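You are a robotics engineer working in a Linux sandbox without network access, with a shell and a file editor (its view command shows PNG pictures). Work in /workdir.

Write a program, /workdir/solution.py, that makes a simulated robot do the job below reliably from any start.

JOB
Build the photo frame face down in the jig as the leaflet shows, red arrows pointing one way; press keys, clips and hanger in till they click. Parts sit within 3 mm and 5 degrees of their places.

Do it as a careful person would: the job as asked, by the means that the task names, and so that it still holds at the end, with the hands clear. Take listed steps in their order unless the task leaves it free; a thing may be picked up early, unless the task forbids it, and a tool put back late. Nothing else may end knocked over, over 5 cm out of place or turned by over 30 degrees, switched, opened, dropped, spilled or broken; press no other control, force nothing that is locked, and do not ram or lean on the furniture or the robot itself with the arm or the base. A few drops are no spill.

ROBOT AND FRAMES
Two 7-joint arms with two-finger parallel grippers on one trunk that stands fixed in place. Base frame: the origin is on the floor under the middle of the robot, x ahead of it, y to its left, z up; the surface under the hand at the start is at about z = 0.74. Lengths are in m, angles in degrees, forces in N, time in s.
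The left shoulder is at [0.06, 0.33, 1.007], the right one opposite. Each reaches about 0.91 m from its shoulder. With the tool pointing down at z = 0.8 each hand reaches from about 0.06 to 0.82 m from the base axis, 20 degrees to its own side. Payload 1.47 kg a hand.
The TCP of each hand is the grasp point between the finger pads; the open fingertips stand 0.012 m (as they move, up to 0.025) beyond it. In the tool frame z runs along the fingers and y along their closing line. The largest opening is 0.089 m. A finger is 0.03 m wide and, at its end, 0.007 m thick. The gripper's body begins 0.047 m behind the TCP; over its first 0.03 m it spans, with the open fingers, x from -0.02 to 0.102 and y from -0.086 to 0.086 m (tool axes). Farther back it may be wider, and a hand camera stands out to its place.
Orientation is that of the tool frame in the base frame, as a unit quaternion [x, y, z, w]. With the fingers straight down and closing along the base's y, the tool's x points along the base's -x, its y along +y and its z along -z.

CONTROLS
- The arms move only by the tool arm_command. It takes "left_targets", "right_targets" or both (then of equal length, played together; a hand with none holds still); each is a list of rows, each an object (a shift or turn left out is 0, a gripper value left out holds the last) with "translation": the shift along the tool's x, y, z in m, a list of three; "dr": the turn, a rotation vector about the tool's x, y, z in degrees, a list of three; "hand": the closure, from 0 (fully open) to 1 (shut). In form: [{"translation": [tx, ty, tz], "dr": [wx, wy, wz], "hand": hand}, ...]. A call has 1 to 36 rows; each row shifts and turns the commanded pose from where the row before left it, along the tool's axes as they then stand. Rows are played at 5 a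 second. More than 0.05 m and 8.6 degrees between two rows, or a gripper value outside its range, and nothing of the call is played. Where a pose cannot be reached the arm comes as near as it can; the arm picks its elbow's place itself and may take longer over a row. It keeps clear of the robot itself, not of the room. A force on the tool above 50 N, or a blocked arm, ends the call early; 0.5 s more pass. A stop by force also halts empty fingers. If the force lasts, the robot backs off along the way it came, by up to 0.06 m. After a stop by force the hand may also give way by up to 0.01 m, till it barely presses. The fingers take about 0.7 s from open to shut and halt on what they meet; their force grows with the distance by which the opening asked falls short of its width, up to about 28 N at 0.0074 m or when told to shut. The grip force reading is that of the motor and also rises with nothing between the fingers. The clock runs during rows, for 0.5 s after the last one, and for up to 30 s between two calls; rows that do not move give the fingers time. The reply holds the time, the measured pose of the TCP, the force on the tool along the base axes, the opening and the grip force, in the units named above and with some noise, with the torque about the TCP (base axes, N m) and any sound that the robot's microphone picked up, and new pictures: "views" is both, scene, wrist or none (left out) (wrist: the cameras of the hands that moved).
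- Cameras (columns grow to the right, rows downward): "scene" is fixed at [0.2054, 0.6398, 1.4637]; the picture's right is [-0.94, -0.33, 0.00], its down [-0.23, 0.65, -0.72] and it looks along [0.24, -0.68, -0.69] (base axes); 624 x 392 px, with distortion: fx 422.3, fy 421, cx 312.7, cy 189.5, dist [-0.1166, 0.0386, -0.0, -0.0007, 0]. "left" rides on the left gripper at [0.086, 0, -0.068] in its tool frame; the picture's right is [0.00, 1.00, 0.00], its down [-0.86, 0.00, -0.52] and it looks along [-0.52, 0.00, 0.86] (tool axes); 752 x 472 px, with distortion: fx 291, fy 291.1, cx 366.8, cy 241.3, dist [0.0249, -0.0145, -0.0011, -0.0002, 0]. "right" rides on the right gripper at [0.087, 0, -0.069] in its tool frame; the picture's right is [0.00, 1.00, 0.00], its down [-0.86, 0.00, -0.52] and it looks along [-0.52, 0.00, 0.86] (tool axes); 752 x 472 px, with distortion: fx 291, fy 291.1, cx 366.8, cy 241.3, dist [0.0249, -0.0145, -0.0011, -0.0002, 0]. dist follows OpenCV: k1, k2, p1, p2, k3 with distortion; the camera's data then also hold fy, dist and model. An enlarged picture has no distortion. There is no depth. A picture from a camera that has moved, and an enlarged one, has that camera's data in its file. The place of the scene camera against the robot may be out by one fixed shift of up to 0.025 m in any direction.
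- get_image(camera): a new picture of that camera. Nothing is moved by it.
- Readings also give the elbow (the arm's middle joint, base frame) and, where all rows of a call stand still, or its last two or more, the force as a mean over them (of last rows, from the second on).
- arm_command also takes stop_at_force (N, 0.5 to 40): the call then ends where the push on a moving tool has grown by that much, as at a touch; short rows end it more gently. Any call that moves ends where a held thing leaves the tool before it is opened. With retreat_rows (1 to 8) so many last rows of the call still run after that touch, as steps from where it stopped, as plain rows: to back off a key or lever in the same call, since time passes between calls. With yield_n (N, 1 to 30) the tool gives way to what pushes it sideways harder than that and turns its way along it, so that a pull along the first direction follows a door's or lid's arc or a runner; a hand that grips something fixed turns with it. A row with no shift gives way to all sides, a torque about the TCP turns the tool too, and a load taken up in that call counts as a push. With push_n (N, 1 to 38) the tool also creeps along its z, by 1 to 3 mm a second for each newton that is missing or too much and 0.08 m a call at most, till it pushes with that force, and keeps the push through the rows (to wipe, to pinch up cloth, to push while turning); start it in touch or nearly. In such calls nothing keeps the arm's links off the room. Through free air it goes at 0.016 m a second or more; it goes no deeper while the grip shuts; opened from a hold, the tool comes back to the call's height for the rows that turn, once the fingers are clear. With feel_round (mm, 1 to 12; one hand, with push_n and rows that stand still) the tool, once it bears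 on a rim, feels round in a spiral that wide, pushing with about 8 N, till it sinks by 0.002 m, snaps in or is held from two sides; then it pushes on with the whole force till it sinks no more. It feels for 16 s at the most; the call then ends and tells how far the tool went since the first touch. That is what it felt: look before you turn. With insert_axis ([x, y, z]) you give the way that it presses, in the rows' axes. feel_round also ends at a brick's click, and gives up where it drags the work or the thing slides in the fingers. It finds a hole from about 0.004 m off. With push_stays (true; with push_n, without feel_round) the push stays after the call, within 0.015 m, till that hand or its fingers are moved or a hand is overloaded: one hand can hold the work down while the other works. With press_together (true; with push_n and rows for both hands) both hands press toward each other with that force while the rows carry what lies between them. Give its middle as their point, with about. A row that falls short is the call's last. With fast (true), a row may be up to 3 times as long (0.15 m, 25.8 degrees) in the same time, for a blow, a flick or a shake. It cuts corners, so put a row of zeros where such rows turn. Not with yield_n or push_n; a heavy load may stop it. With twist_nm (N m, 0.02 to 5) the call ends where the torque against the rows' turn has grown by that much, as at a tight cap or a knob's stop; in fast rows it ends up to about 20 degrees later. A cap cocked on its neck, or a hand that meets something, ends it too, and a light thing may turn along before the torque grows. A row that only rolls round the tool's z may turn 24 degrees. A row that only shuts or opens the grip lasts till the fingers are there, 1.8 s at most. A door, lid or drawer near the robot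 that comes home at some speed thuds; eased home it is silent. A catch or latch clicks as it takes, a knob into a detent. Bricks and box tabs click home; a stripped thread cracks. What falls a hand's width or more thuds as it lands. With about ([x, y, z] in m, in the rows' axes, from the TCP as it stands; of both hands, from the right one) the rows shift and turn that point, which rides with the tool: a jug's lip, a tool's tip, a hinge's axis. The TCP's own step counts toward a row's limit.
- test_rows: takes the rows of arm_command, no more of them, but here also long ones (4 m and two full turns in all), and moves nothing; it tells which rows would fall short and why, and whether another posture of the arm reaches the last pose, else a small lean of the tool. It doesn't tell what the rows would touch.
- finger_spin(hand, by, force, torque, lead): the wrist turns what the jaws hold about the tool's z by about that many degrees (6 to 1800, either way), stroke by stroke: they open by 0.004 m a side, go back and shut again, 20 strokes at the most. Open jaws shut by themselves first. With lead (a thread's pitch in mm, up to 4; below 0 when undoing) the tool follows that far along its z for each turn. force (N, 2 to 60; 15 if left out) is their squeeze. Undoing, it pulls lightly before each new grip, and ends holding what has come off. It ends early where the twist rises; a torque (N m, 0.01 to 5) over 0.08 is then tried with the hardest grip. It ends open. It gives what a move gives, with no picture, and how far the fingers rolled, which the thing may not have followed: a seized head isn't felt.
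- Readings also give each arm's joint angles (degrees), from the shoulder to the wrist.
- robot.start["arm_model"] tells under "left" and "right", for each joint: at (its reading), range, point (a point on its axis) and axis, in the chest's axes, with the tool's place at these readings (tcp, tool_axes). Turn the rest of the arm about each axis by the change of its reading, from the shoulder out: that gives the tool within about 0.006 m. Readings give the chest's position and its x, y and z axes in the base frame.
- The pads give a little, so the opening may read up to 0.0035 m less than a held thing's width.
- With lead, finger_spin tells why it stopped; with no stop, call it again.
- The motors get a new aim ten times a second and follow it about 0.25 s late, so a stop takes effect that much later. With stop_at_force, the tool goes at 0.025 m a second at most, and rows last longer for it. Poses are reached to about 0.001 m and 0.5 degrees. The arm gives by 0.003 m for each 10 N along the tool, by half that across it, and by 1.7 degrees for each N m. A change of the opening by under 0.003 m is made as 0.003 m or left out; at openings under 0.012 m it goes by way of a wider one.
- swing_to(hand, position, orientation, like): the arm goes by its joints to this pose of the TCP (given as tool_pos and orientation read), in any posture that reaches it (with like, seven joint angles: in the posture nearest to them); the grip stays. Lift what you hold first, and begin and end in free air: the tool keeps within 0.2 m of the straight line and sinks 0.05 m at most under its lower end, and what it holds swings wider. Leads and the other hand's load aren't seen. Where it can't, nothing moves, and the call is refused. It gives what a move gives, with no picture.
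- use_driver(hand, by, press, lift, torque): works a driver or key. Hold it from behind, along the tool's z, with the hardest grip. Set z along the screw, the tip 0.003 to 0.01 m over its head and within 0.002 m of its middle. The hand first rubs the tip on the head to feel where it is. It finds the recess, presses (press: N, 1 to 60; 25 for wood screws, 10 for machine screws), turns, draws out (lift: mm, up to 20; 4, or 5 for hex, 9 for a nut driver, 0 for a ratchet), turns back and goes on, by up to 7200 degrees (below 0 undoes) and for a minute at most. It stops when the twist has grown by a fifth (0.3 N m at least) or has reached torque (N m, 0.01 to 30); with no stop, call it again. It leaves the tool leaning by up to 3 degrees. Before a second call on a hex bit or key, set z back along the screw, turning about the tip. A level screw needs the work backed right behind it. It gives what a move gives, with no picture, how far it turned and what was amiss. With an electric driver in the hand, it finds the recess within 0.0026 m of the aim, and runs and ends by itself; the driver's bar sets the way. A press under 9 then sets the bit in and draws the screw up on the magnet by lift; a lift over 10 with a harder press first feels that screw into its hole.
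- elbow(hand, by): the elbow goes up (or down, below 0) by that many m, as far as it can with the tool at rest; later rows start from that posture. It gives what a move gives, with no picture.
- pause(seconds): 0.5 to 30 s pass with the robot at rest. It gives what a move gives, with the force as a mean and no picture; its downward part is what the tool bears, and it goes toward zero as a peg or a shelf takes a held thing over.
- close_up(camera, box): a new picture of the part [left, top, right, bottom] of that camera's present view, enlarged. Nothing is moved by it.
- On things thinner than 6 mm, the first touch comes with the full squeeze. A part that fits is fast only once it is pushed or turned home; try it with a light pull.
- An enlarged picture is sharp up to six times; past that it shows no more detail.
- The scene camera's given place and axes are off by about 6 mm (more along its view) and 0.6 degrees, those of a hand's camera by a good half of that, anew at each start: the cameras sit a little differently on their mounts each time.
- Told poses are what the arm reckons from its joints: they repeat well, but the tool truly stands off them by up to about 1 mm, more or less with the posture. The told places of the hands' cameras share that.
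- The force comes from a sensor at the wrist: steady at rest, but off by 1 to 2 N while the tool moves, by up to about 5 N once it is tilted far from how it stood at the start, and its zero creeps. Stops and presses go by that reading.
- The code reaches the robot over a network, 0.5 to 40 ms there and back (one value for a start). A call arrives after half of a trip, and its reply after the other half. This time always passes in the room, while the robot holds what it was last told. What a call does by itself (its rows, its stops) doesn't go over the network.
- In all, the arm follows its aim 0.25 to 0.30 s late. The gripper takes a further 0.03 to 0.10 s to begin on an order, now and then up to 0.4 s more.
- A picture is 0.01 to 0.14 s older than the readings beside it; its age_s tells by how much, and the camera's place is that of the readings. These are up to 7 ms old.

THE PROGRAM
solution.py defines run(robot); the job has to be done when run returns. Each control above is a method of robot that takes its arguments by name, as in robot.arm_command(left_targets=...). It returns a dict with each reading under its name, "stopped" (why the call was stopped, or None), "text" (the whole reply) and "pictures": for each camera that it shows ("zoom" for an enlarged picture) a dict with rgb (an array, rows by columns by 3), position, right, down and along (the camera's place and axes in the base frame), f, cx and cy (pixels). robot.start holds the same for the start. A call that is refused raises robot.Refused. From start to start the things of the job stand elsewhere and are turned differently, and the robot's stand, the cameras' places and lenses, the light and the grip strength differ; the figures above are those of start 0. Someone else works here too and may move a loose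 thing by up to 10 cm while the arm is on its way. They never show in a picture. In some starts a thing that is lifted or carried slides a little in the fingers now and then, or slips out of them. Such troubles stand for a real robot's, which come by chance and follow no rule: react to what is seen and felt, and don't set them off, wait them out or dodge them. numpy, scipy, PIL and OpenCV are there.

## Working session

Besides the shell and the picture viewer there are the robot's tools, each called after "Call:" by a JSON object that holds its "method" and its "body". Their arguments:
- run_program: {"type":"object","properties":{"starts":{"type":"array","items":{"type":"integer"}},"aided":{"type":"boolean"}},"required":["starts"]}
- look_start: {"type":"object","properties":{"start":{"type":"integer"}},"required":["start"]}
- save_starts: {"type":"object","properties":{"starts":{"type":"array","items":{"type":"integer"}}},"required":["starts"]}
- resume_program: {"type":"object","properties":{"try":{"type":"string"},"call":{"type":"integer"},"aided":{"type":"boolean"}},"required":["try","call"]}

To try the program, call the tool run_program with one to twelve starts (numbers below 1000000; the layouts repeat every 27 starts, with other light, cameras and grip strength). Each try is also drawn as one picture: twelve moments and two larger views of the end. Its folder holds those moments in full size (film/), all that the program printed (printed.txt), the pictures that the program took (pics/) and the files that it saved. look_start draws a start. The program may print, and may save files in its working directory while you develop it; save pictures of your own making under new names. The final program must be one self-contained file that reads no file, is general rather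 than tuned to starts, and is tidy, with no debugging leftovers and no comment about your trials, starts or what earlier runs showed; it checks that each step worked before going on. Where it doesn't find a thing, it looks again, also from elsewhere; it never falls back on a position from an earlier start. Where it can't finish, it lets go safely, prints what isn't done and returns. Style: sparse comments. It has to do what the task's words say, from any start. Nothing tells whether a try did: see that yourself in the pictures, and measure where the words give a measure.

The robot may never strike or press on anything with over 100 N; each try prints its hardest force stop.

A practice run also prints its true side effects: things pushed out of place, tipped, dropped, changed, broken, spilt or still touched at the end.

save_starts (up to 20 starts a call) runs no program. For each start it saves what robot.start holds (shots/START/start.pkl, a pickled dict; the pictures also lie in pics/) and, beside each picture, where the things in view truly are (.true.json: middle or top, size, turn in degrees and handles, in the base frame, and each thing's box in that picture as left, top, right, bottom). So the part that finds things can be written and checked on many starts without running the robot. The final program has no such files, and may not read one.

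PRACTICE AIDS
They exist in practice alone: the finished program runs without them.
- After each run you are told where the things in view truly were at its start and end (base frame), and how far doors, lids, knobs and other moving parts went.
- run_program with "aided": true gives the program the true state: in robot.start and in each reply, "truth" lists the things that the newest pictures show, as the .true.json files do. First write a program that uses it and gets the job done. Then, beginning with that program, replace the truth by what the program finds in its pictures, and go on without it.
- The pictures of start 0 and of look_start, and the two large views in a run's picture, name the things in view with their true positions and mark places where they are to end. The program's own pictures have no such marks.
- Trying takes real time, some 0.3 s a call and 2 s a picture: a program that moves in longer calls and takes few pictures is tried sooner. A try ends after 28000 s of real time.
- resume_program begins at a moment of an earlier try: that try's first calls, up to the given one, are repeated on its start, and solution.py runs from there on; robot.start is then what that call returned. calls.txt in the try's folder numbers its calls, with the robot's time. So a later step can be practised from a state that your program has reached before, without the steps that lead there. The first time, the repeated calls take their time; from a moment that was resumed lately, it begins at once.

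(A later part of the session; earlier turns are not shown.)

View /tmp/m.png

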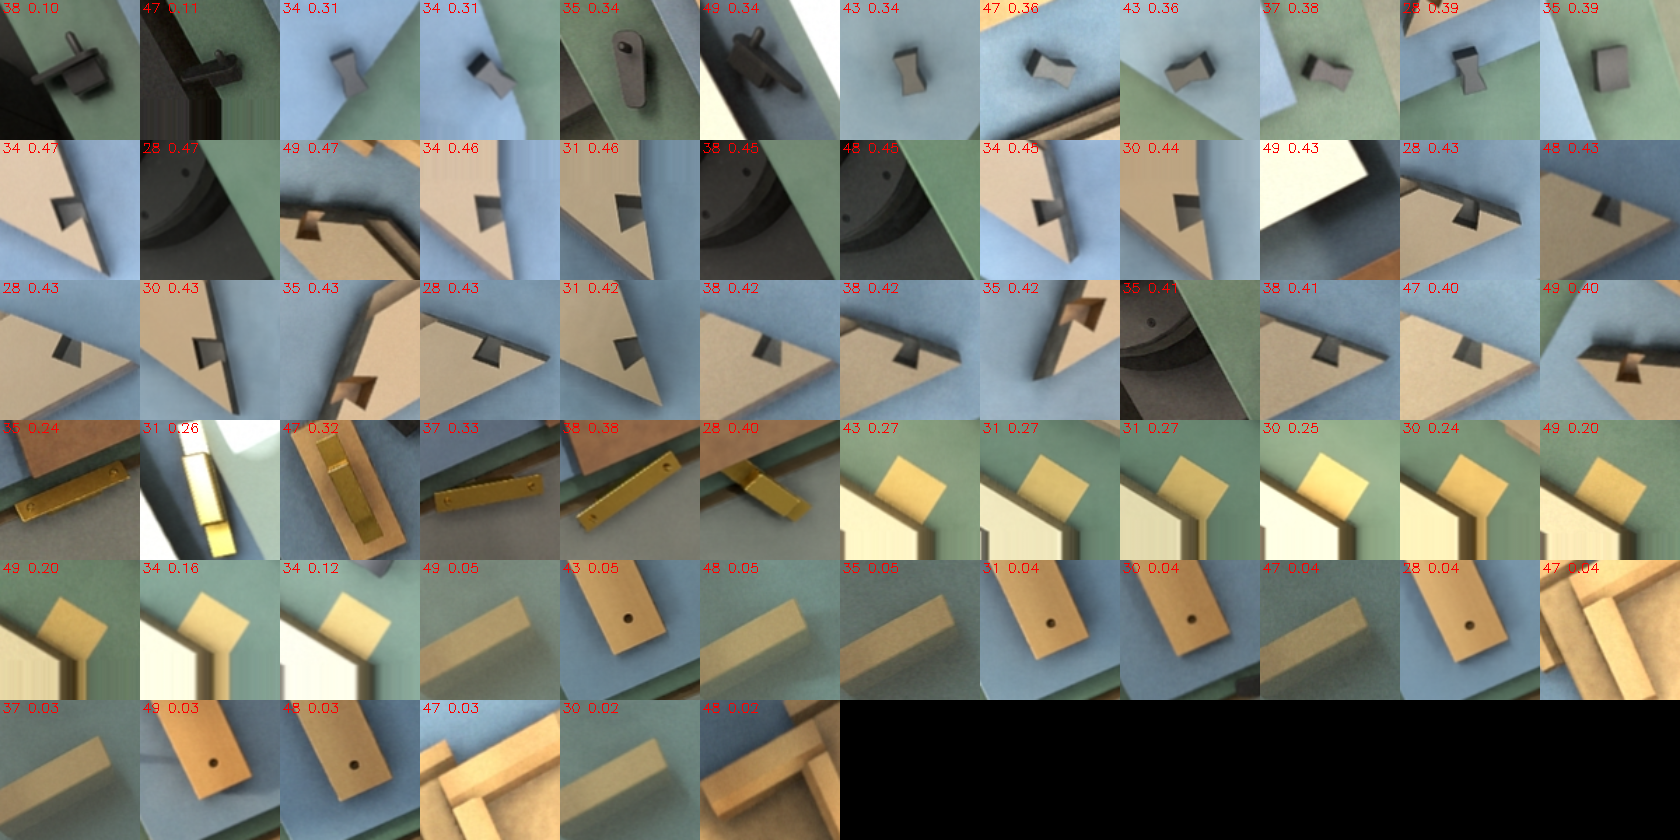

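```bash
cd /workdir && wc src/*.py dev/*.py && ls runs
```

```text
   110    320   2338 src/a_base.py
   241   1331  10375 src/b_vision.py
   496   2923  23794 src/c_arm.py
   140   1088   7841 src/d_parts.py
    88    652   4916 src/e_grasp.py
   207   1453  11181 src/f_find.py
   238   1388  11885 src/g_bench.py
   226   1384  11425 src/h_hands.py
   269   1490  12922 src/i_build.py
    37     85   1884 dev/base0.py
     6     19    352 dev/build.py
    40     94   2491 dev/cal1.py
    29     89   1792 dev/cal2.py
    67    204   4490 dev/dv.py
    30     51   1811 dev/e1.py
    26    103   1764 dev/e10.py
    22     62   1067 dev/e2.py
    13     17    877 dev/e3.py
    19     49   1396 dev/e4.py
    25     72   1419 dev/e5.py
    19     32   1167 dev/e6.py
    25     47   1356 dev/e7.py
    65    190   3909 dev/e8.py
    38     78   2582 dev/e9.py
     2     10    141 dev/ed.py
    11     68    668 dev/lg.py
  2031  12029  96693 dev/lib.py
    17     50    916 dev/mont.py
    22     56   1469 dev/ortho.py
    25    131   1595 dev/p1.py
    34    100   2828 dev/t.py
     4     22    258 dev/t2.py
    76    370   5004 dev/tap.py
    11     50    613 dev/truth.py
  4709  26107 235219 total
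003_start0
004_start0
005_start0
006_start27
007_start27
008_start13
009_start15
009_start20
009_start42
010_start42
011_start0
012_start0
013_start0
014_start0
015_start28
015_start29
015_start30
015_start31
015_start34
015_start35
015_start37
015_start38
015_start43
015_start47
015_start48
015_start49
016_start0
```

```bash
cd /workdir && cat src/a_base.py src/b_vision.py
```

```text
"""Builds the photo frame in its jig: rails, keys, glass, photo, back, clips, hanger."""
import functools
import itertools

import cv2
import numpy as np
from scipy import ndimage
from scipy.optimize import least_squares
from scipy.spatial import ConvexHull
from scipy.spatial.distance import cdist
from scipy.spatial.transform import Rotation

MM = 0.001
EX, EY, EZ = np.eye(3)


class Failed(Exception):
    """A step did not work; the caller may look again and retry."""


class NoWay(Failed):
    """An arm cannot get to a pose."""


# ---------------------------------------------------------------- geometry

def unit(v):
    v = np.asarray(v, float)
    return v / (np.linalg.norm(v, axis=-1, keepdims=True) + 1e-12)


def norm(v):
    return np.linalg.norm(v, axis=-1)


def expm(v):
    return cv2.Rodrigues(np.array(v, float))[0]


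def logm(R):
    return Rotation.from_matrix(R[:3, :3]).as_rotvec()


def turn(axis, degrees):
    return expm(unit(axis) * np.radians(degrees))


def pose(R=None, p=(0, 0, 0)):
    T = np.eye(4)
    if R is not None:
        T[:3, :3] = R
    T[:3, 3] = p
    return T


def inv(T):
    return pose(T[:3, :3].T, -T[:3, :3].T @ T[:3, 3])


def apply(T, P):
    return np.asarray(P, float) @ T[:3, :3].T + T[:3, 3]


def shifted(T, d):
    return pose(T[:3, :3], T[:3, 3] + d)


def raised(T, dz):
    return shifted(T, EZ * dz)


def backed(T, d):
    return shifted(T, -T[:3, 2] * d)


def turned(T, R, about):
    return pose(R @ T[:3, :3], about + R @ (T[:3, 3] - about))


def axes(y, z):
    z = unit(z)
    x = unit(np.cross(y, z))
    return np.column_stack([x, np.cross(z, x), z])


def angle(A, B):
    return np.degrees(np.arccos(np.clip((np.sum(A[:3, :3] * B[:3, :3]) - 1) / 2, -1, 1)))


def heading(v):
    return np.degrees(np.arctan2(v[1], v[0]))


def wrap(degrees):
    return (degrees + 180) % 360 - 180


def between(A, B, s):
    R = A[:3, :3] @ expm(s * logm(A[:3, :3].T @ B[:3, :3]))
    return pose(R, A[:3, 3] + s * (B[:3, 3] - A[:3, 3]))


def downward(camera_side):
    """Fingers straight down, the camera toward the given heading."""
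    return turn(EZ, camera_side) @ np.diag([1.0, -1.0, -1.0])


def sight_from(azimuth, tilt):
    """A line of sight tilted off the plumb line, the eye toward the given heading."""
    return turn(EZ, azimuth) @ turn(EY, tilt) @ -EZ
# ---------------------------------------------------------------- pictures and model fitting

def camera_pose(pic):
    U, _, V = np.linalg.svd(np.column_stack([pic["right"], pic["down"], pic["along"]]))
    return pose(U @ V, pic["position"])


def sample(image, uv):
    flat = np.asarray(uv, np.float32).reshape(-1, 2)
    if not len(flat):
        return np.zeros(np.shape(uv)[:-1] + image.shape[2:], image.dtype)
    grid = np.resize(flat, (-(-len(flat) // 512), 512, 2))
    out = cv2.remap(image, grid, None, cv2.INTER_LINEAR, borderMode=cv2.BORDER_REPLICATE)
    return out.reshape((-1,) + image.shape[2:])[:len(flat)].reshape(np.shape(uv)[:-1] + image.shape[2:])


def disc(radius):
    return cv2.getStructuringElement(cv2.MORPH_ELLIPSE, (2 * int(radius) + 1,) * 2)


class View:
    """An undistorted picture, its camera's pose, and the pixels that the robot hides."""

    def __init__(self, pic, C, tool=None, gap=None):
        self.f, self.c = pic["f"], np.array([pic["cx"], pic["cy"]])
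        self.rgb = np.ascontiguousarray(pic["rgb"])
        if pic.get("dist") is not None:
            K = np.array([[self.f, 0, self.c[0]], [0, pic.get("fy", self.f), self.c[1]], [0, 0, 1]])
            plain = K.copy()
            plain[1, 1] = self.f
            maps = cv2.initUndistortRectifyMap(K, np.array(pic["dist"], float), None, plain,
                                               self.rgb.shape[1::-1], cv2.CV_32FC1)
            self.rgb = cv2.remap(self.rgb, *maps, cv2.INTER_CUBIC, borderMode=cv2.BORDER_REPLICATE)
        self.C, self.tool, self.gap = C, tool, gap
        self.hidden = np.ones(self.rgb.shape[:2], np.uint8)
        self.hidden[5:-5, 5:-5] = 0
        self.blockers = None
        self._smooth = None

    @property
    def eye(self):
        return self.C[:3, 3]

    @property
    def smooth(self):
        if self._smooth is None:
            self._smooth = cv2.GaussianBlur(self.rgb.astype(np.float32), (0, 0), 0.9)
        return self._smooth

    def local(self, P):
        return (np.asarray(P, float) - self.eye) @ self.C[:3, :3]

    def project(self, P):
        d = self.local(P)
        return d[..., :2] / np.maximum(d[..., 2:], 0.005) * self.f + self.c

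    def ray(self, uv):
        d = (np.asarray(uv, float) - self.c) / self.f
        return unit(np.concatenate([d, np.ones_like(d[..., :1])], -1) @ self.C[:3, :3].T)

    def on_level(self, uv, z):
        d = self.ray(uv)
        return self.eye + d * (z - self.eye[2]) / np.minimum(d[..., 2:], -1e-3)

    def pixels_per_mm(self, P):
        return self.f * MM / max(self.local(P)[2], 0.02)

    def shows(self, uv):
        return sample(self.hidden, np.round(np.clip(uv, -10, 2000))) == 0

    def mask(self, pieces):
        out = np.zeros(self.rgb.shape[:2], np.uint8)
        for P in pieces:
            if self.local(P)[:, 2].max() > 0.01:
                hull = cv2.convexHull(np.clip(self.project(P), -2e4, 2e4).astype(np.float32))
                cv2.fillConvexPoly(out, np.round(hull * 8).astype(np.int32), 1, shift=3)
        return out

    def hide(self, pieces, grow=3):
        self.hidden |= cv2.dilate(self.mask(pieces), disc(grow))
        return self


def along_segments(view, T, A, B, spacing):
    """Points on the model's segments A-B, with the picture's normals to their right."""
    a, b = view.project(apply(T, A)), view.project(apply(T, B))
    length = np.minimum(norm(b - a), 3000) + 1e-9
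    ends = np.cumsum(length)
    at = np.arange(spacing / 2, ends[-1], spacing) if len(ends) else np.zeros(0)
    k = np.searchsorted(ends, at)
    s = (1 - (ends[k] - at) / length[k])[:, None]
    d = unit(b - a)[k]
    return A[k] + s * (B[k] - A[k]), np.column_stack([d[:, 1], -d[:, 0]])


class Wire:
    """Straight edges that show as a change of colour."""

    def __init__(self, segments, shade=None):
        self.segments, self.shade = np.asarray(segments, float), shade

    def outline(self, view, T, spacing=5):
        return along_segments(view, T, self.segments[:, 0], self.segments[:, 1], spacing)


class Solid:
    """A union of convex pieces, known by its silhouette."""

    def __init__(self, pieces, shade=None):
        hulls = [ConvexHull(P) for P in pieces]
        self.pieces = [h.points[h.vertices] for h in hulls]
        self.planes = [np.unique(h.equations.round(7), axis=0) for h in hulls]
        self.points = np.vstack(self.pieces)
        self.shade = shade

    def placed(self, T):
        return [apply(T, P) for P in self.pieces]

    def outline(self, view, T, spacing=5):
        rims = []
        for P in self.pieces:
            uv = view.project(apply(T, P))
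            k = cv2.convexHull(uv.astype(np.float32), returnPoints=False)[:, 0]
            rims.append((P[k], uv[k]))
        X, n = along_segments(view, T, np.vstack([P for P, _ in rims]),
                              np.vstack([np.roll(P, -1, 0) for P, _ in rims]), spacing)
        beyond = view.project(apply(T, X)) + 1.5 * n
        free = np.ones(len(X), bool)
        for _, uv in rims:
            d = np.roll(uv, -1, 0) - uv
            normals = np.column_stack([d[:, 1], -d[:, 0]])
            free &= (beyond @ normals.T - np.sum(uv * normals, 1)).max(1) > 0
        return X[free], n[free]


def ring(points):
    points = np.asarray(points, float)
    return np.stack([points, np.roll(points, -1, 0)], 1)


def prism(outline, low, high):
    """All in mm."""
    return np.array([[x, y, z] for x, y in outline for z in (low, high)]) * MM


def block(x, y, z):
    return prism(itertools.product(x, y), *z)


def ramp(v, low, high):
    return np.clip((v - low) / (high - low), 0, 1)


def brassiness(rgb):
    r, g, b = np.moveaxis(np.asarray(rgb, np.float32) + 4, -1, 0)
    return ramp((g - b) / g, 0.35, 0.55) * ramp(g / r, 0.69, 0.76) * ramp(r / g, 0.93, 1.03)


def find_edges(view, uv, n, reach, shade):
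    """Offset along each normal of the likeliest edge, and how distinct it is (0 to 1)."""
    steps = np.arange(-int(np.ceil(reach)) - 3, int(np.ceil(reach)) + 4)
    line = uv[:, None] + steps[None, :, None] * n[:, None]
    side = np.column_stack([-n[:, 1], n[:, 0]])[:, None]
    colour = np.mean([sample(view.smooth, line + k * side) for k in (range(-9, 10, 3) if shade == "clear" else (-1.5, 0, 1.5))], 0)
    slope = norm(colour[:, 2:] - colour[:, :-2])
    inner, outer = colour[:, :-6], colour[:, 6:]
    before, mid, after = slope[:, 1:-3], slope[:, 2:-2], slope[:, 3:-1]
    contrast = (mid - 2.5) / (norm(colour[:, 3:-3]) + 40)
    if shade == "clear":
        contrast = 2.5 * (mid - 1.5) / (norm(colour[:, 3:-3]) + 40)
    elif shade == "dark":
        contrast = contrast * (0.25 + 0.75 * ramp(outer.max(2) / (inner.max(2) + 1), 0.85, 1.05))
        contrast = contrast * (1 - 0.8 * ramp(np.ptp(inner, axis=2), 22, 50))
    elif shade == "brass":
        contrast = contrast * (1 - 0.7 * brassiness(outer)) * (0.4 + 0.6 * brassiness(inner))
    strength = np.clip(contrast, 0, None) / (np.abs(contrast) + 0.04) * ((mid >= before) & (mid >= after))
    k = np.argmax(strength * (1 - 0.35 * (steps[3:-3] / (reach + 1)) ** 2), 1)
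    i = np.arange(len(k))
    bend = np.minimum(before[i, k] - 2 * mid[i, k] + after[i, k], -1e-6)
    return steps[3:-3][k] + np.clip((before[i, k] - after[i, k]) / (2 * bend), -0.5, 0.5), strength[i, k]


def visible_outline(model, view, T, spacing=5):
    X, n = model.outline(view, T, spacing)
    P = apply(T, X)
    uv = view.project(P)
    seen = ((uv > 4) & (uv < np.array(view.rgb.shape[1::-1]) - 5)).all(1)
    if view.blockers is not None and seen.any():
        seen[seen] = ~view.blockers.hide(view.eye, P[seen])
    return P[seen], uv[seen], n[seen]


def support(model, views, T, within=1.5):
    """Share of the model's outline that lies on edges of the pictures."""
    hits = []
    for view, pose_in_view in zip(views, T if isinstance(T, list) else [T] * len(views)):
        _, uv, n = visible_outline(model, view, pose_in_view)
        if len(uv):
            offset, strength = find_edges(view, uv, n, within + 1, model.shade)
            hits.append(ramp(strength, 0.1, 0.45) * (1 - ramp(np.abs(offset), within, within + 1.5)))
    return sum(h.sum() for h in hits) / max(sum(len(h) for h in hits), 20)


def fit(model, views, T, sigma, reaches=(8, 5, 3, 2, 2), frame=None, slack=0.2, within=1.5):
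    """Move the pose T until the model lies on the pictures' edges; gives pose and support.

    sigma tells how far T may be off: mm along, then degrees about the axes of frame.
    slack is how far (mm) each picture's camera may be off against the others.
    """
    start, T = T, T.copy()
    F = np.eye(3) if frame is None else frame[:3, :3]
    loose = slack if len(views) > 1 else 1e-4
    prior = 1 / np.r_[np.array(sigma[:3]) * MM, np.radians(sigma[3:]), [loose * MM] * (2 * len(views))] ** 2
    shifts = np.zeros((len(views), 2))
    for reach in reaches:
        off = np.r_[(T[:3, 3] - start[:3, 3]) @ F, logm(T[:3, :3] @ start[:3, :3].T) @ F, shifts.ravel()]
        rows, offsets, weights = [], [], []
        for k, view in enumerate(views):
            P, uv, n = visible_outline(model, view, shifted(T, view.C[:3, :2] @ shifts[k]))
            if not len(P):
                continue
            offset, strength = find_edges(view, uv, n, reach, model.shade)
            d = view.local(P)
            g = np.column_stack([n, -np.sum(n * d[:, :2], 1) / d[:, 2]]) * view.f / d[:, 2:]
            J = np.zeros((len(P), len(prior)))
            J[:, 6 + 2 * k:8 + 2 * k] = g[:, :2]
            g = g @ view.C[:3, :3].T
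            J[:, :3], J[:, 3:6] = g @ F, np.cross(P - T[:3, 3], g) @ F
            rows.append(J)
            offsets.append(offset)
            weights.append(strength ** 2)
        if not rows:
            return start, 0.0
        J, r, strength = np.vstack(rows), np.concatenate(offsets), np.concatenate(weights)
        x = np.zeros(len(prior))
        for scale in (reach, reach / 2, reach / 3, reach / 4):
            w = strength / (1 + ((r - J @ x) / max(scale, 0.7)) ** 2) ** 1.5 / max(1, reach / 3)
            x = np.linalg.solve((J.T * w) @ J + np.diag(prior), J.T @ (w * r) - prior * off)
        T = pose(expm(F @ x[3:6]) @ T[:3, :3], T[:3, 3] + F @ x[:3])
        shifts += x[6:].reshape(-1, 2)
    return T, support(model, views, [shifted(T, v.C[:3, :2] @ s) for v, s in zip(views, shifts)], within)
```

```bash
cd /workdir && cat src/c_arm.py
```

```text
# ---------------------------------------------------------------- gripper and obstacles

OPEN = 0.0889
HALF_FINGER = 0.015
CAMERA_AXES = axes((-0.856, 0, -0.517), (-0.517, 0, 0.856))
CAMERA_PLACE = {"left": (0.0867, 0, -0.0695), "right": (0.0867, 0, -0.0687)}


def fingertip(gap):
    """How far the fingertips stand beyond the TCP; the fingers swing on 55 mm links."""
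    return np.sqrt(0.055 ** 2 - (gap / 2 - 0.009) ** 2) - 0.0302


def closure(gap):
    return float(np.clip(1 - gap / OPEN, 0, 1))


def finger_blocks(gap):
    g, t = gap / 2 / MM, fingertip(gap) / MM
    one = [block((-16, 16), (g, g + 7), (t - 41, t)),
           block((-8, 8), (g, g + 14), (t - 48, t - 11)),
           block((-14, 14), (g + 3, g + 19), (t - 75, t - 38)),
           block((-8, 8), (g + 5, g + 27), (t - 68, t - 48)),
           block((-8, 8), (g + 5, g + 36), (t - 72, t - 55)),
           block((-7, 7), (15, min(86, g + 51)), (-85, max(t - 63 - g / 2, -56)))]
    return [P * [1, side, 1] for P in one for side in (1, -1)]


def hand_blocks(gap):
    return finger_blocks(gap) + [block((-30, 30), (-51, 51), (-85, -46)),
                                 block((-37, 37), (-50, 50), (-150, -80)),
                                 block((-61, -35), (-18, 18), (-120, -80)),
                                 block((70, 110), (-18, 18), (-104, -60)),
                                 block((35, 85), (-7, 7), (-130, -88))]


def skin(P, step):
    """Points on the faces of an upright block."""
    low, high = P.min(0), P.max(0)
    grid = np.stack(np.meshgrid(*[np.linspace(a, b, int(np.ceil((b - a) / step)) + 1)
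                                  for a, b in zip(low, high)]), -1).reshape(-1, 3)
    return grid[(np.isclose(grid, low) | np.isclose(grid, high)).any(1)]


@functools.lru_cache(maxsize=300)
def _hand_skin(gap, step):
    return np.vstack([skin(P, step) for P in hand_blocks(gap)])


def hand_skin(gap, step=0.025):
    return _hand_skin(round(float(gap), 3), step)


@functools.lru_cache(maxsize=300)
def close_skin(gap):
    """Dense points on the fingers' ends, and sparser ones on the rest of the hand."""
    ends, rest = np.vstack([skin(P, 0.0024) for P in finger_blocks(gap)[:4]]), hand_skin(gap, 0.009)
    limit = fingertip(gap) - 0.026
    return ends[ends[:, 2] > limit], rest[rest[:, 2] < limit]


def hand_room(boxes, T, gap):
    """How far the hand at T stays off the boxes; all but the fingers' ends count 3.5 mm nearer."""
    ends, rest = close_skin(round(float(gap), 4))
    near = boxes.distance(apply(T, ends), 0.008).min()
    return near if near < 0 else min(near, boxes.distance(apply(T, rest), 0.0115).min() - 0.0035)


class Boxes:
    """Named obstacles."""

    def __init__(self):
        self.named = {}
        self._all = None

    def put(self, name, T, pieces):
        self.named[name] = [(T @ pose(None, (P.min(0) + P.max(0)) / 2), np.ptp(P, axis=0) / 2) for P in pieces]
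        self._all = None
        return self

    def drop(self, name):
        self.named.pop(name, None)
        self._all = None

    def without(self, *names):
        rest = Boxes()
        rest.named = {k: v for k, v in self.named.items() if k not in names}
        return rest

    def only(self, *names):
        return self.without(*set(self.named).difference(names))

    def corners(self):
        signs = np.array(list(itertools.product((-1, 1), repeat=3)))
        return [apply(T, signs * half) for boxes in self.named.values() for T, half in boxes]

    def near(self, P, horizon):
        if self._all is None:
            boxes = [b for group in self.named.values() for b in group]
            T, half = np.reshape([b[0] for b in boxes], (-1, 4, 4)), np.reshape([b[1] for b in boxes], (-1, 3))
            self._all = T[:, :3, :3], T[:, :3, 3], half, np.einsum("nij,nj->ni", np.abs(T[:, :3, :3]), half)
        R, centre, half, extent = self._all
        near = ((centre - extent < P.max(0) + horizon) & (centre + extent > P.min(0) - horizon)).all(1)
        return R[near], centre[near, None], half[near, None]

    def distance(self, P, horizon=0.1):
        """Signed distance of each point to the nearest box, at most horizon."""
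        R, centre, half = self.near(P, horizon)
        d = np.abs((P[None] - centre) @ R) - half
        return (norm(np.maximum(d, 0)) + np.minimum(d.max(2), 0)).min(0, initial=horizon)

    def hide(self, eye, P):
        """Which of the points lie behind a box, seen from eye?"""
        R, centre, half = self.near(np.vstack([P, eye]), 0)
        start, ray = (eye - centre) @ R, (P - eye)[None] @ R + 1e-9
        half = np.sign(ray) * np.maximum(half - 0.0004, 0.0002)
        enter, leave = ((-half - start) / ray).max(2), ((half - start) / ray).min(2)
        return ((enter < leave) & (enter > 0) & (enter < 1 - 0.0012 / norm(P - eye))).any(0)


class FingerEdges:
    """Edges of the hand's own fingers, by which its camera's true mount is found."""
    shade = "dark"
    ONE = np.array([[[10, 0, -0.85], [-10, 0, -0.95]], [[-14.5, 0, -5], [-14.45, 0, -18]],
                    [[16.1, 6.95, -9], [16.1, 6.95, -4]], [[16.1, 6, -2.1], [16.1, 3, -2.1]]]) * MM

    def outline(self, view, T, spacing=5):
        one = self.ONE + [0, view.gap / 2, fingertip(view.gap) + 0.00016]
        both = np.vstack([one, one[:, ::-1] * [1, -1, 1]])
        X, n = along_segments(view, T, both[:, 0], both[:, 1], spacing / 2)
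        outer = X[:, 0] > 0.0155
        inside = np.column_stack([0.016 * outer, X[:, 1] + np.sign(X[:, 1]) * np.where(outer, -0.0035, 0.0035),
                                  np.full(len(X), fingertip(view.gap) - 0.012)])
        away = view.project(apply(T, X)) - view.project(apply(T, inside))
        return X, n * np.sign(np.sum(away * n, 1))[:, None]


# ---------------------------------------------------------------- one arm

def subdivide(path, step, degrees):
    out = []
    for A, B in zip(path, path[1:]):
        n = int(max(1, np.ceil(max(norm(A[:3, 3] - B[:3, 3]) / step, angle(A, B) / degrees) - 1e-6)))
        out += [between(A, B, (i + 1) / n) for i in range(n)]
    return out


def sweep(A, B, extra_roll=0):
    """Poses from A to B that lean by the shortest way and roll about the tool's z."""
    pivot = np.cross(A[:3, 2], B[:3, 2])
    lean = unit(pivot) * np.arctan2(norm(pivot), A[:3, 2] @ B[:3, 2])
    rest = (expm(lean) @ A[:3, :3]).T @ B[:3, :3]
    roll = heading(rest[:, 0])
    roll -= extra_roll * np.sign(roll)
    n = int(np.ceil(max(abs(roll), np.degrees(norm(lean)), 1) / 30))
    return [pose(expm(s * lean) @ A[:3, :3] @ turn(EZ, s * roll), A[:3, 3] + s * (B[:3, 3] - A[:3, 3]))
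            for s in np.linspace(0, 1, n + 1)]


class Arm:
    RADII = np.array([0.06] * 3 + [0.06] * 6 + [0.052, 0.048, 0.044, 0.044])

    def __init__(self, robot, name, room, air):
        self.robot, self.name, self.room, self.air = robot, name, room, air
        self.side = 1 if name == "left" else -1
        self.other = None
        start = robot.start
        model = start["arm_model"][name]
        chest = pose(axes(*np.array(start["chest axes"])[1:]), start["chest position"])
        self.joint_axes = unit(model["axis"]) @ chest[:3, :3].T
        self.joint_points = apply(chest, model["point"])
        self.model_q = np.array(model["at"], float)
        self.model_T = chest @ pose(axes(*np.array(model["tool_axes"])[1:]), model["tcp"])
        self.low, self.high = np.array(model["range"], float).T
        self.shoulder = self.joint_points[0]
        self.mount = pose(CAMERA_AXES, CAMERA_PLACE[name])
        self.true_mount = self.mount
        self.lens = start["pictures"][name]
        self.held = self.in_hand = None
        self.clicks = 0
        self.read(start)
        self.aim = self.T

    def read(self, reply):
        def value(key):
            return np.array(reply[f"{self.name}_{key}"], float)
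        self.T = pose(Rotation.from_quat(value("orientation")).as_matrix(), value("tool_pos"))
        self.q, self.force, self.torque = value("joint angles"), value("wrist_force"), value("wrist_torque")
        self.gap = float(value("finger_gap"))
        self.clicks += any(line.startswith("heard") and ("snap" in line or "click" in line)
                           for line in reply.get("text", "").splitlines())

    def outline(self, gap):
        """Points on the hand and on what it holds, in the tool's frame."""
        if self.held is None:
            return hand_skin(gap)
        return np.vstack([hand_skin(gap), apply(self.in_hand, np.vstack([self.held.solid.points, self.held.skin[::60]]))])

    # ---- kinematics

    def chain(self, q):
        """Tool pose, Jacobian and joint points at the joint angles q."""
        R, p = np.eye(3), np.zeros(3)
        A, P = np.empty((7, 3)), np.empty((7, 3))
        for i, a in enumerate(np.radians(q - self.model_q)):
            A[i], P[i] = R @ self.joint_axes[i], R @ self.joint_points[i] + p
            R = R @ expm(self.joint_axes[i] * a)
            p = P[i] - R @ self.joint_points[i]
        T = pose(R, p) @ self.model_T
        return T, np.vstack([np.cross(A, T[:3, 3] - P).T, A.T]), P

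    def converge(self, q, goal, rounds, tidy=False):
        """Least-motion steps to the goal, as the arm takes them; tidy also brings the elbow up."""
        for i in range(rounds + 1):
            T, J, _ = self.chain(q)
            e = np.r_[goal[:3, 3] - T[:3, 3], cv2.Rodrigues(goal[:3, :3] @ T[:3, :3].T)[0][:, 0]]
            pulling = tidy and i < rounds - 6
            if norm(e[:3]) < 4e-4 and norm(e[3:]) < 3e-3 and not pulling:
                return q
            gain = J.T @ np.linalg.inv(J @ J.T + 1e-4 * np.eye(6))
            dq = np.degrees(gain @ e)
            if pulling:
                wish = np.clip(q, self.low + 25, self.high - 25) - q
                wish[2] -= 0.5 * q[2]
                dq += 0.5 * (wish - gain @ (J @ wish))
            q = q + dq * min(1, 25 / (np.abs(dq).max() + 1e-9))
            if tidy:
                q[6] = wrap(q[6])
        return None

    def margin(self, q):
        return min((q - self.low).min(), (self.high - q).min())

    def strain(self, q):
        """How awkward a posture is: near the joints' ends, stretched out, or with a low elbow."""
        _, J, P = self.chain(q)
        out = unit(P[4] - P[0])
        bend, top = [unit(v - out * (v @ out)) for v in (P[3] - P[0], EZ)]
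        return (ramp(-self.margin(q), -30, 0) ** 2 + ramp(norm(P[4] - P[0]), 0.6, 0.65) ** 2
                + ramp(-np.linalg.svd(J, compute_uv=False)[-1], -0.06, 0) ** 2 + 1.5 * (1 - bend @ top))

    def sound(self, q):
        return q is not None and self.margin(q) > 2 and q[3] > 36

    def balls(self, q):
        """Centres of the balls (RADII) that cover the arm's links."""
        T, _, P = self.chain(q)
        return np.vstack([np.linspace(P[0], P[3], 4)[:3], np.linspace(P[3], P[4], 7)[:6], P[4], P[6],
                          apply(T, [[0, 0, -0.245], [0, 0, -0.2]])])

    def postures(self, T):
        """Sound joint angles for the pose T, the least awkward first."""
        wrist = backed(T, 0.247)[:3, 3] - self.shoulder
        if norm(wrist) > 0.725:
            return []
        found = []
        for roll, pitch in ((0, 60), (70, 70), (-70, 70)):
            seed = np.array([-self.side * heading(wrist), 10, 0, 100, roll, pitch, 0])
            twist = heading((self.chain(seed)[0][:3, :3].T @ T[:3, :3])[:, 0])
            seed[6] = -self.side * twist
            q = self.converge(seed, T, 24, tidy=True)
            if self.sound(q) and all(np.abs(q - known).max() > 20 for known in found) and self.clear_of_base(q, T):
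                found.append(q)
            if found and T[2, 2] < -0.9:
                break
        return sorted(found, key=self.strain)

    def clear_of_base(self, q, T):
        balls = self.balls(q)
        column = self.shoulder - np.outer([0.07, 0.14, 0.21], EZ)
        fixed = np.vstack([column, column * [1, -1, 1], balls[:3]])
        points = apply(T, hand_skin(0.04))
        return cdist(points, fixed).min() > 0.085 and cdist(balls[9:], fixed).min() > 0.125

    def links_clear(self, q):
        return (self.air.distance(self.balls(q)[3:]) - self.RADII[3:]).min() > 0.005

    def clear(self, q, T, gap, spacing):
        """Do hand, load and links keep their distance from the bench and the other arm?"""
        points, balls, other = apply(T, self.outline(gap)), self.balls(q), self.other
        if self.air.distance(points, 0.03).min() < spacing or not self.clear_of_base(q, T) or not self.links_clear(q):
            return False
        theirs = other.balls(other.q)
        their_hand = Boxes().put("hand", other.T, hand_blocks(other.gap))
        return ((cdist(balls, theirs) - self.RADII - self.RADII[:, None]).min() > 0.015
                and (cdist(points, theirs) - self.RADII).min() > 0.015
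                and (their_hand.distance(balls) - self.RADII).min() > 0.015
                and their_hand.distance(points, 0.03).min() > spacing)

    def rehearse(self, q, path, gap=None, spacing=0.008):
        """Joint angles after the path, or None; with a gap, also looks for collisions."""
        for T in subdivide(path, 0.025, 10):
            q = self.converge(q, T, 5)
            if not self.sound(q) or (gap is not None and not self.clear(q, T, gap, spacing)):
                return None
        return q

    def posture_for(self, path):
        """A posture at the path's first pose from which the arm can follow all of it."""
        return next((q for q in self.postures(path[0]) if self.rehearse(q, path) is not None), None)

    def aloft(self, T, way, gap, least=0.0):
        """The pose T, moved along way until hand and load are in free air."""
        points = apply(T, self.outline(gap))
        for d in np.arange(least, 0.25, 0.005):
            if self.air.distance(points + way * d, 0.02).min() > 0.01:
                return shifted(T, way * d)
        raise NoWay(f"no free air over {T[:3, 3].round(3)}")

    # ---- motion

    def play(self, poses, gaps=None, **options):
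        rows = []
        for i, T in enumerate(poses):
            step = inv(poses[i - 1] if i else self.aim) @ T
            rows.append({"translation": step[:3, 3].tolist(), "dr": np.degrees(logm(step)).tolist()})
            if gaps is not None:
                rows[-1]["hand"] = closure(gaps[i])
        reply = self.robot.arm_command(**{self.name + "_targets": rows}, **options)
        self.read(reply)
        self.other.read(reply)
        self.aim = poses[-1]
        if reply["stopped"] or "push_n" in options or norm(self.T[:3, 3] - self.aim[:3, 3]) > 0.004:
            self.aim = pose(self.aim[:3, :3], self.T[:3, 3])
        if angle(self.T, self.aim) > 1.2:
            self.aim = pose(self.T[:3, :3], self.aim[:3, 3])
        return reply

    def follow(self, path, gap=None, step=0.03, degrees=7.5, still=0):
        poses = subdivide([self.aim] + list(path), step, degrees)
        poses = [between(self.aim, poses[0], 0.4)] + poses[:-1] + [between(([self.aim] + poses)[-2], poses[-1], 0.7)]
        poses += [path[-1]] * (1 + still)
        for i in range(0, len(poses), 36):
            part = poses[i:i + 36]
            reply = self.play(part, None if gap is None else [gap] * len(part))
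            if reply["stopped"]:
                raise Failed(f"{self.name} arm stopped: {reply['stopped']}")
            if norm(self.T[:3, 3] - part[-1][:3, 3]) > 0.012:
                raise NoWay(f"{self.name} arm fell short of {part[-1][:3, 3].round(3)}")

    def settle(self, T, tolerance=0.0004, tries=4):
        """Take out what the joints' friction leaves between the tool and the pose T."""
        for i in range(tries):
            miss = T[:3, 3] - self.T[:3, 3]
            if norm(miss) < tolerance and angle(T, self.T) < 0.35:
                return
            R = self.aim[:3, :3] if angle(T, self.T) < 0.35 else T[:3, :3] @ self.T[:3, :3].T @ self.aim[:3, :3]
            self.play([pose(R, self.aim[:3, 3] + miss * (1 if norm(miss) > 0.0015 else 0.6))])

    def set_gap(self, gap, rows=3):
        self.play([self.aim] * rows, [gap] * rows)

    def rest(self, seconds=0.5):
        self.read(self.robot.pause(seconds=seconds))

    def touch(self, way, force, step=0.001):
        """Go along the vector way until the push has grown by force; tells whether it has."""
        poses = subdivide([self.aim, shifted(self.aim, way)], max(step, norm(way) / 36), 8)
        return bool(self.play(poses, stop_at_force=force)["stopped"])

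    def withdraw(self, way):
        """Leave a contact; only in free air does the reading tell where the arm is aimed."""
        self.play(subdivide([self.aim, shifted(self.aim, way)], 0.008, 8))
        self.aim = pose(self.aim[:3, :3], self.T[:3, 3])

    def routes(self, A, B):
        top = max(A[2, 3], B[2, 3])
        for extra_roll in (0, 360):
            yield sweep(A, B, extra_roll)
        for lift, inward in ((0.0, 0), (0.05, 0), (0.06, 0.08), (0.14, 0), (0.14, 0.12)):
            ends = [shifted(T, [-inward * (T[0, 3] > 0.42), 0, top + lift - T[2, 3]]) for T in (A, B)]
            for extra_roll in (0, 360):
                yield [A] + sweep(*ends, extra_roll) + [B]

    def travel(self, T, then=(), gap=None, step=0.04):
        """Go through free air to T, arriving in a posture from which the poses in then can follow."""
        onward = [T] + list(then)
        best = self.posture_for(onward)
        if best is None:
            raise NoWay(f"{self.name} arm cannot reach {T[:3, 3].round(3)}")
        wide = max(self.gap, gap or 0)
        at_ends = min(self.air.distance(apply(E, self.outline(wide)), 0.03).min() for E in (self.aim, T))
        spacing = min(0.015, at_ends - 0.002)
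        fallback = None
        for route in self.routes(self.aim, T):
            q = self.rehearse(self.q, route)
            if q is None or self.rehearse(q, onward) is None or self.rehearse(self.q, route, wide, spacing) is None:
                continue
            if self.strain(q) < self.strain(best) + (0.3 if self.held is None else 0.8):
                return self.follow(route[1:], gap, step)
            fallback = fallback or route
        if self.swing(T, best, wide, spacing):
            return self.follow([T], gap, step)
        if fallback is None:
            raise NoWay(f"{self.name} arm finds no way to {T[:3, 3].round(3)}")
        self.follow(fallback[1:], gap, step)

    def swing(self, T, goal, gap, spacing):
        """Change posture high above the bench and end above T."""
        for level, inward in ((0.88, 0), (0.95, 0), (0.95, 0.1), (1.05, 0.05), (1.12, 0.15)):
            A, B = [shifted(E, [-inward * (E[0, 3] > 0.42), 0, max(0, level - E[2, 3])]) for E in (self.aim, T)]
            qa, qb = self.rehearse(self.q, [self.aim, A], gap, spacing), self.rehearse(goal, [T, B], gap, spacing)
            if qa is None or qb is None:
                continue
            if all(self.clear(q, self.chain(q)[0], gap, 0.025) for q in np.linspace(qa, qb, 24)):
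                self.follow([A])
                try:
                    reply = self.robot.swing_to(hand=self.name, position=B[:3, 3].tolist(), like=qb.tolist(),
                                                orientation=Rotation.from_matrix(B[:3, :3]).as_quat().tolist())
                except self.robot.Refused:
                    continue
                self.read(reply)
                self.aim = B if norm(self.T[:3, 3] - B[:3, 3]) < 0.003 else self.T
                if reply["stopped"]:
                    raise Failed(f"{self.name} arm stopped: {reply['stopped']}")
                return True
        return False

    # ---- its camera

    def view_of(self, pic):
        tool = camera_pose(pic) @ inv(self.mount)
        return View(pic, tool @ self.true_mount, tool, self.gap)

    def blockers(self):
        """What may stand in this camera's way: the things on the bench, and the other arm."""
        other = self.other
        links = [P + np.array([[-0.85], [0.85]]) * radius for P, radius in zip(other.balls(other.q), self.RADII)]
        return self.room.without().put("hand", other.T, hand_blocks(other.gap)).put("links", np.eye(4), links)

    def hide_robot(self, view, grow=3):
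        own = finger_blocks(self.gap) + [block((-30, 36), (-51, 51), (-50, -46))]
        view.blockers = self.blockers().put("own", view.tool, own)
        if self.held is not None:
            view.blockers.put("held", view.tool @ self.in_hand, self.held.boxes)
        view.hide([apply(view.tool, P) for P in own], grow)
        return view.hide([apply(self.other.T, P) for P in hand_blocks(self.other.gap)], grow + view.f / 200)

    def look(self):
        return self.hide_robot(self.view_of(self.robot.get_image(camera=self.name)["pictures"][self.name]))

    def zoom(self, P, span, bare=False):
        """An enlarged picture, at least span metres high, round the point P."""
        d = apply(inv(self.T @ self.true_mount), P)
        size = np.array(self.lens["rgb"].shape[1::-1])
        times = np.clip(size[1] * d[2] ** 2 / (self.lens["f"] * span * norm(d)), 1.05, 6)
        half = size / times / 2
        middle = np.clip(d[:2] / d[2] * self.lens["f"] + [self.lens["cx"], self.lens["cy"]], half, size - half)
        box = [int(round(v)) for v in (*(middle - half), *(middle + half))]
        view = self.view_of(self.robot.close_up(camera=self.name, box=box)["pictures"]["zoom"])
        return view if bare else self.hide_robot(view)

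    def eye_pose(self, P, sight, distance, camera_side, slant=20):
        """Tool pose whose camera sees P along sight, the fingers slant degrees off that line."""
        sight = unit(sight)
        R = axes(np.cross(sight, turn(EZ, camera_side)[:, 0]), sight) @ turn(EY, slant)
        return pose(R, P - sight * distance - R @ self.true_mount[:3, 3])

    def vantage(self, P, sight, distance):
        """Bring the camera to where it sees P along sight; tells whether the arm got there."""
        poses = [self.eye_pose(P, sight, distance, side, slant) for slant in (12, 33) for side in range(5, 360, 30)]
        poses.sort(key=lambda T: angle(T, self.T) / 150 + 2 * T[2, 2])
        options = []
        for T in poses:
            q = self.posture_for([T]) if T[2, 2] < -0.6 and (distance < 0.2 or sight @ T[:3, 2] > 0.95) else None
            if q is not None and self.clear(q, T, OPEN, 0.015):
                options.append((self.strain(q) + angle(T, self.T) / 200 + T[2, 2], T))
                if len(options) == 4 or self.strain(q) < 0.1:
                    break
        for _, T in sorted(options, key=lambda option: option[0]):
            try:
                self.travel(T, gap=OPEN)
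            except NoWay:
                continue
            self.rest()
            return True
        return False

    def calibrate(self):
        """Find how the camera truly sits on the hand, from the open fingers in its picture."""
        views = []
        for side in (1, -1):
            tip = apply(self.T, [0.002, side * (self.gap / 2 + 0.002), fingertip(self.gap) - 0.004])
            view = self.zoom(tip, 0.038, bare=True)
            view.C = self.mount
            views.append(view)
        edges, best = FingerEdges(), (None, 0)
        for shift in sorted(itertools.product((0, -3, 3, -6, 6), repeat=3), key=norm):
            T, _ = fit(edges, views, pose(None, np.array(shift) * MM), (5, 5, 5, 0.2, 0.2, 0.2), (30, 20, 12), slack=1e-3)
            found = fit(edges, views, T, (2, 2, 2, 0.4, 0.4, 0.4), (8, 4, 2, 2), slack=1e-3, within=1)
            best = max(best, found, key=lambda f: f[1])
            if best[1] > 0.85:
                break
        if best[1] > 0.6:
            self.true_mount = inv(best[0]) @ self.mount
        return best[1] > 0.6
```

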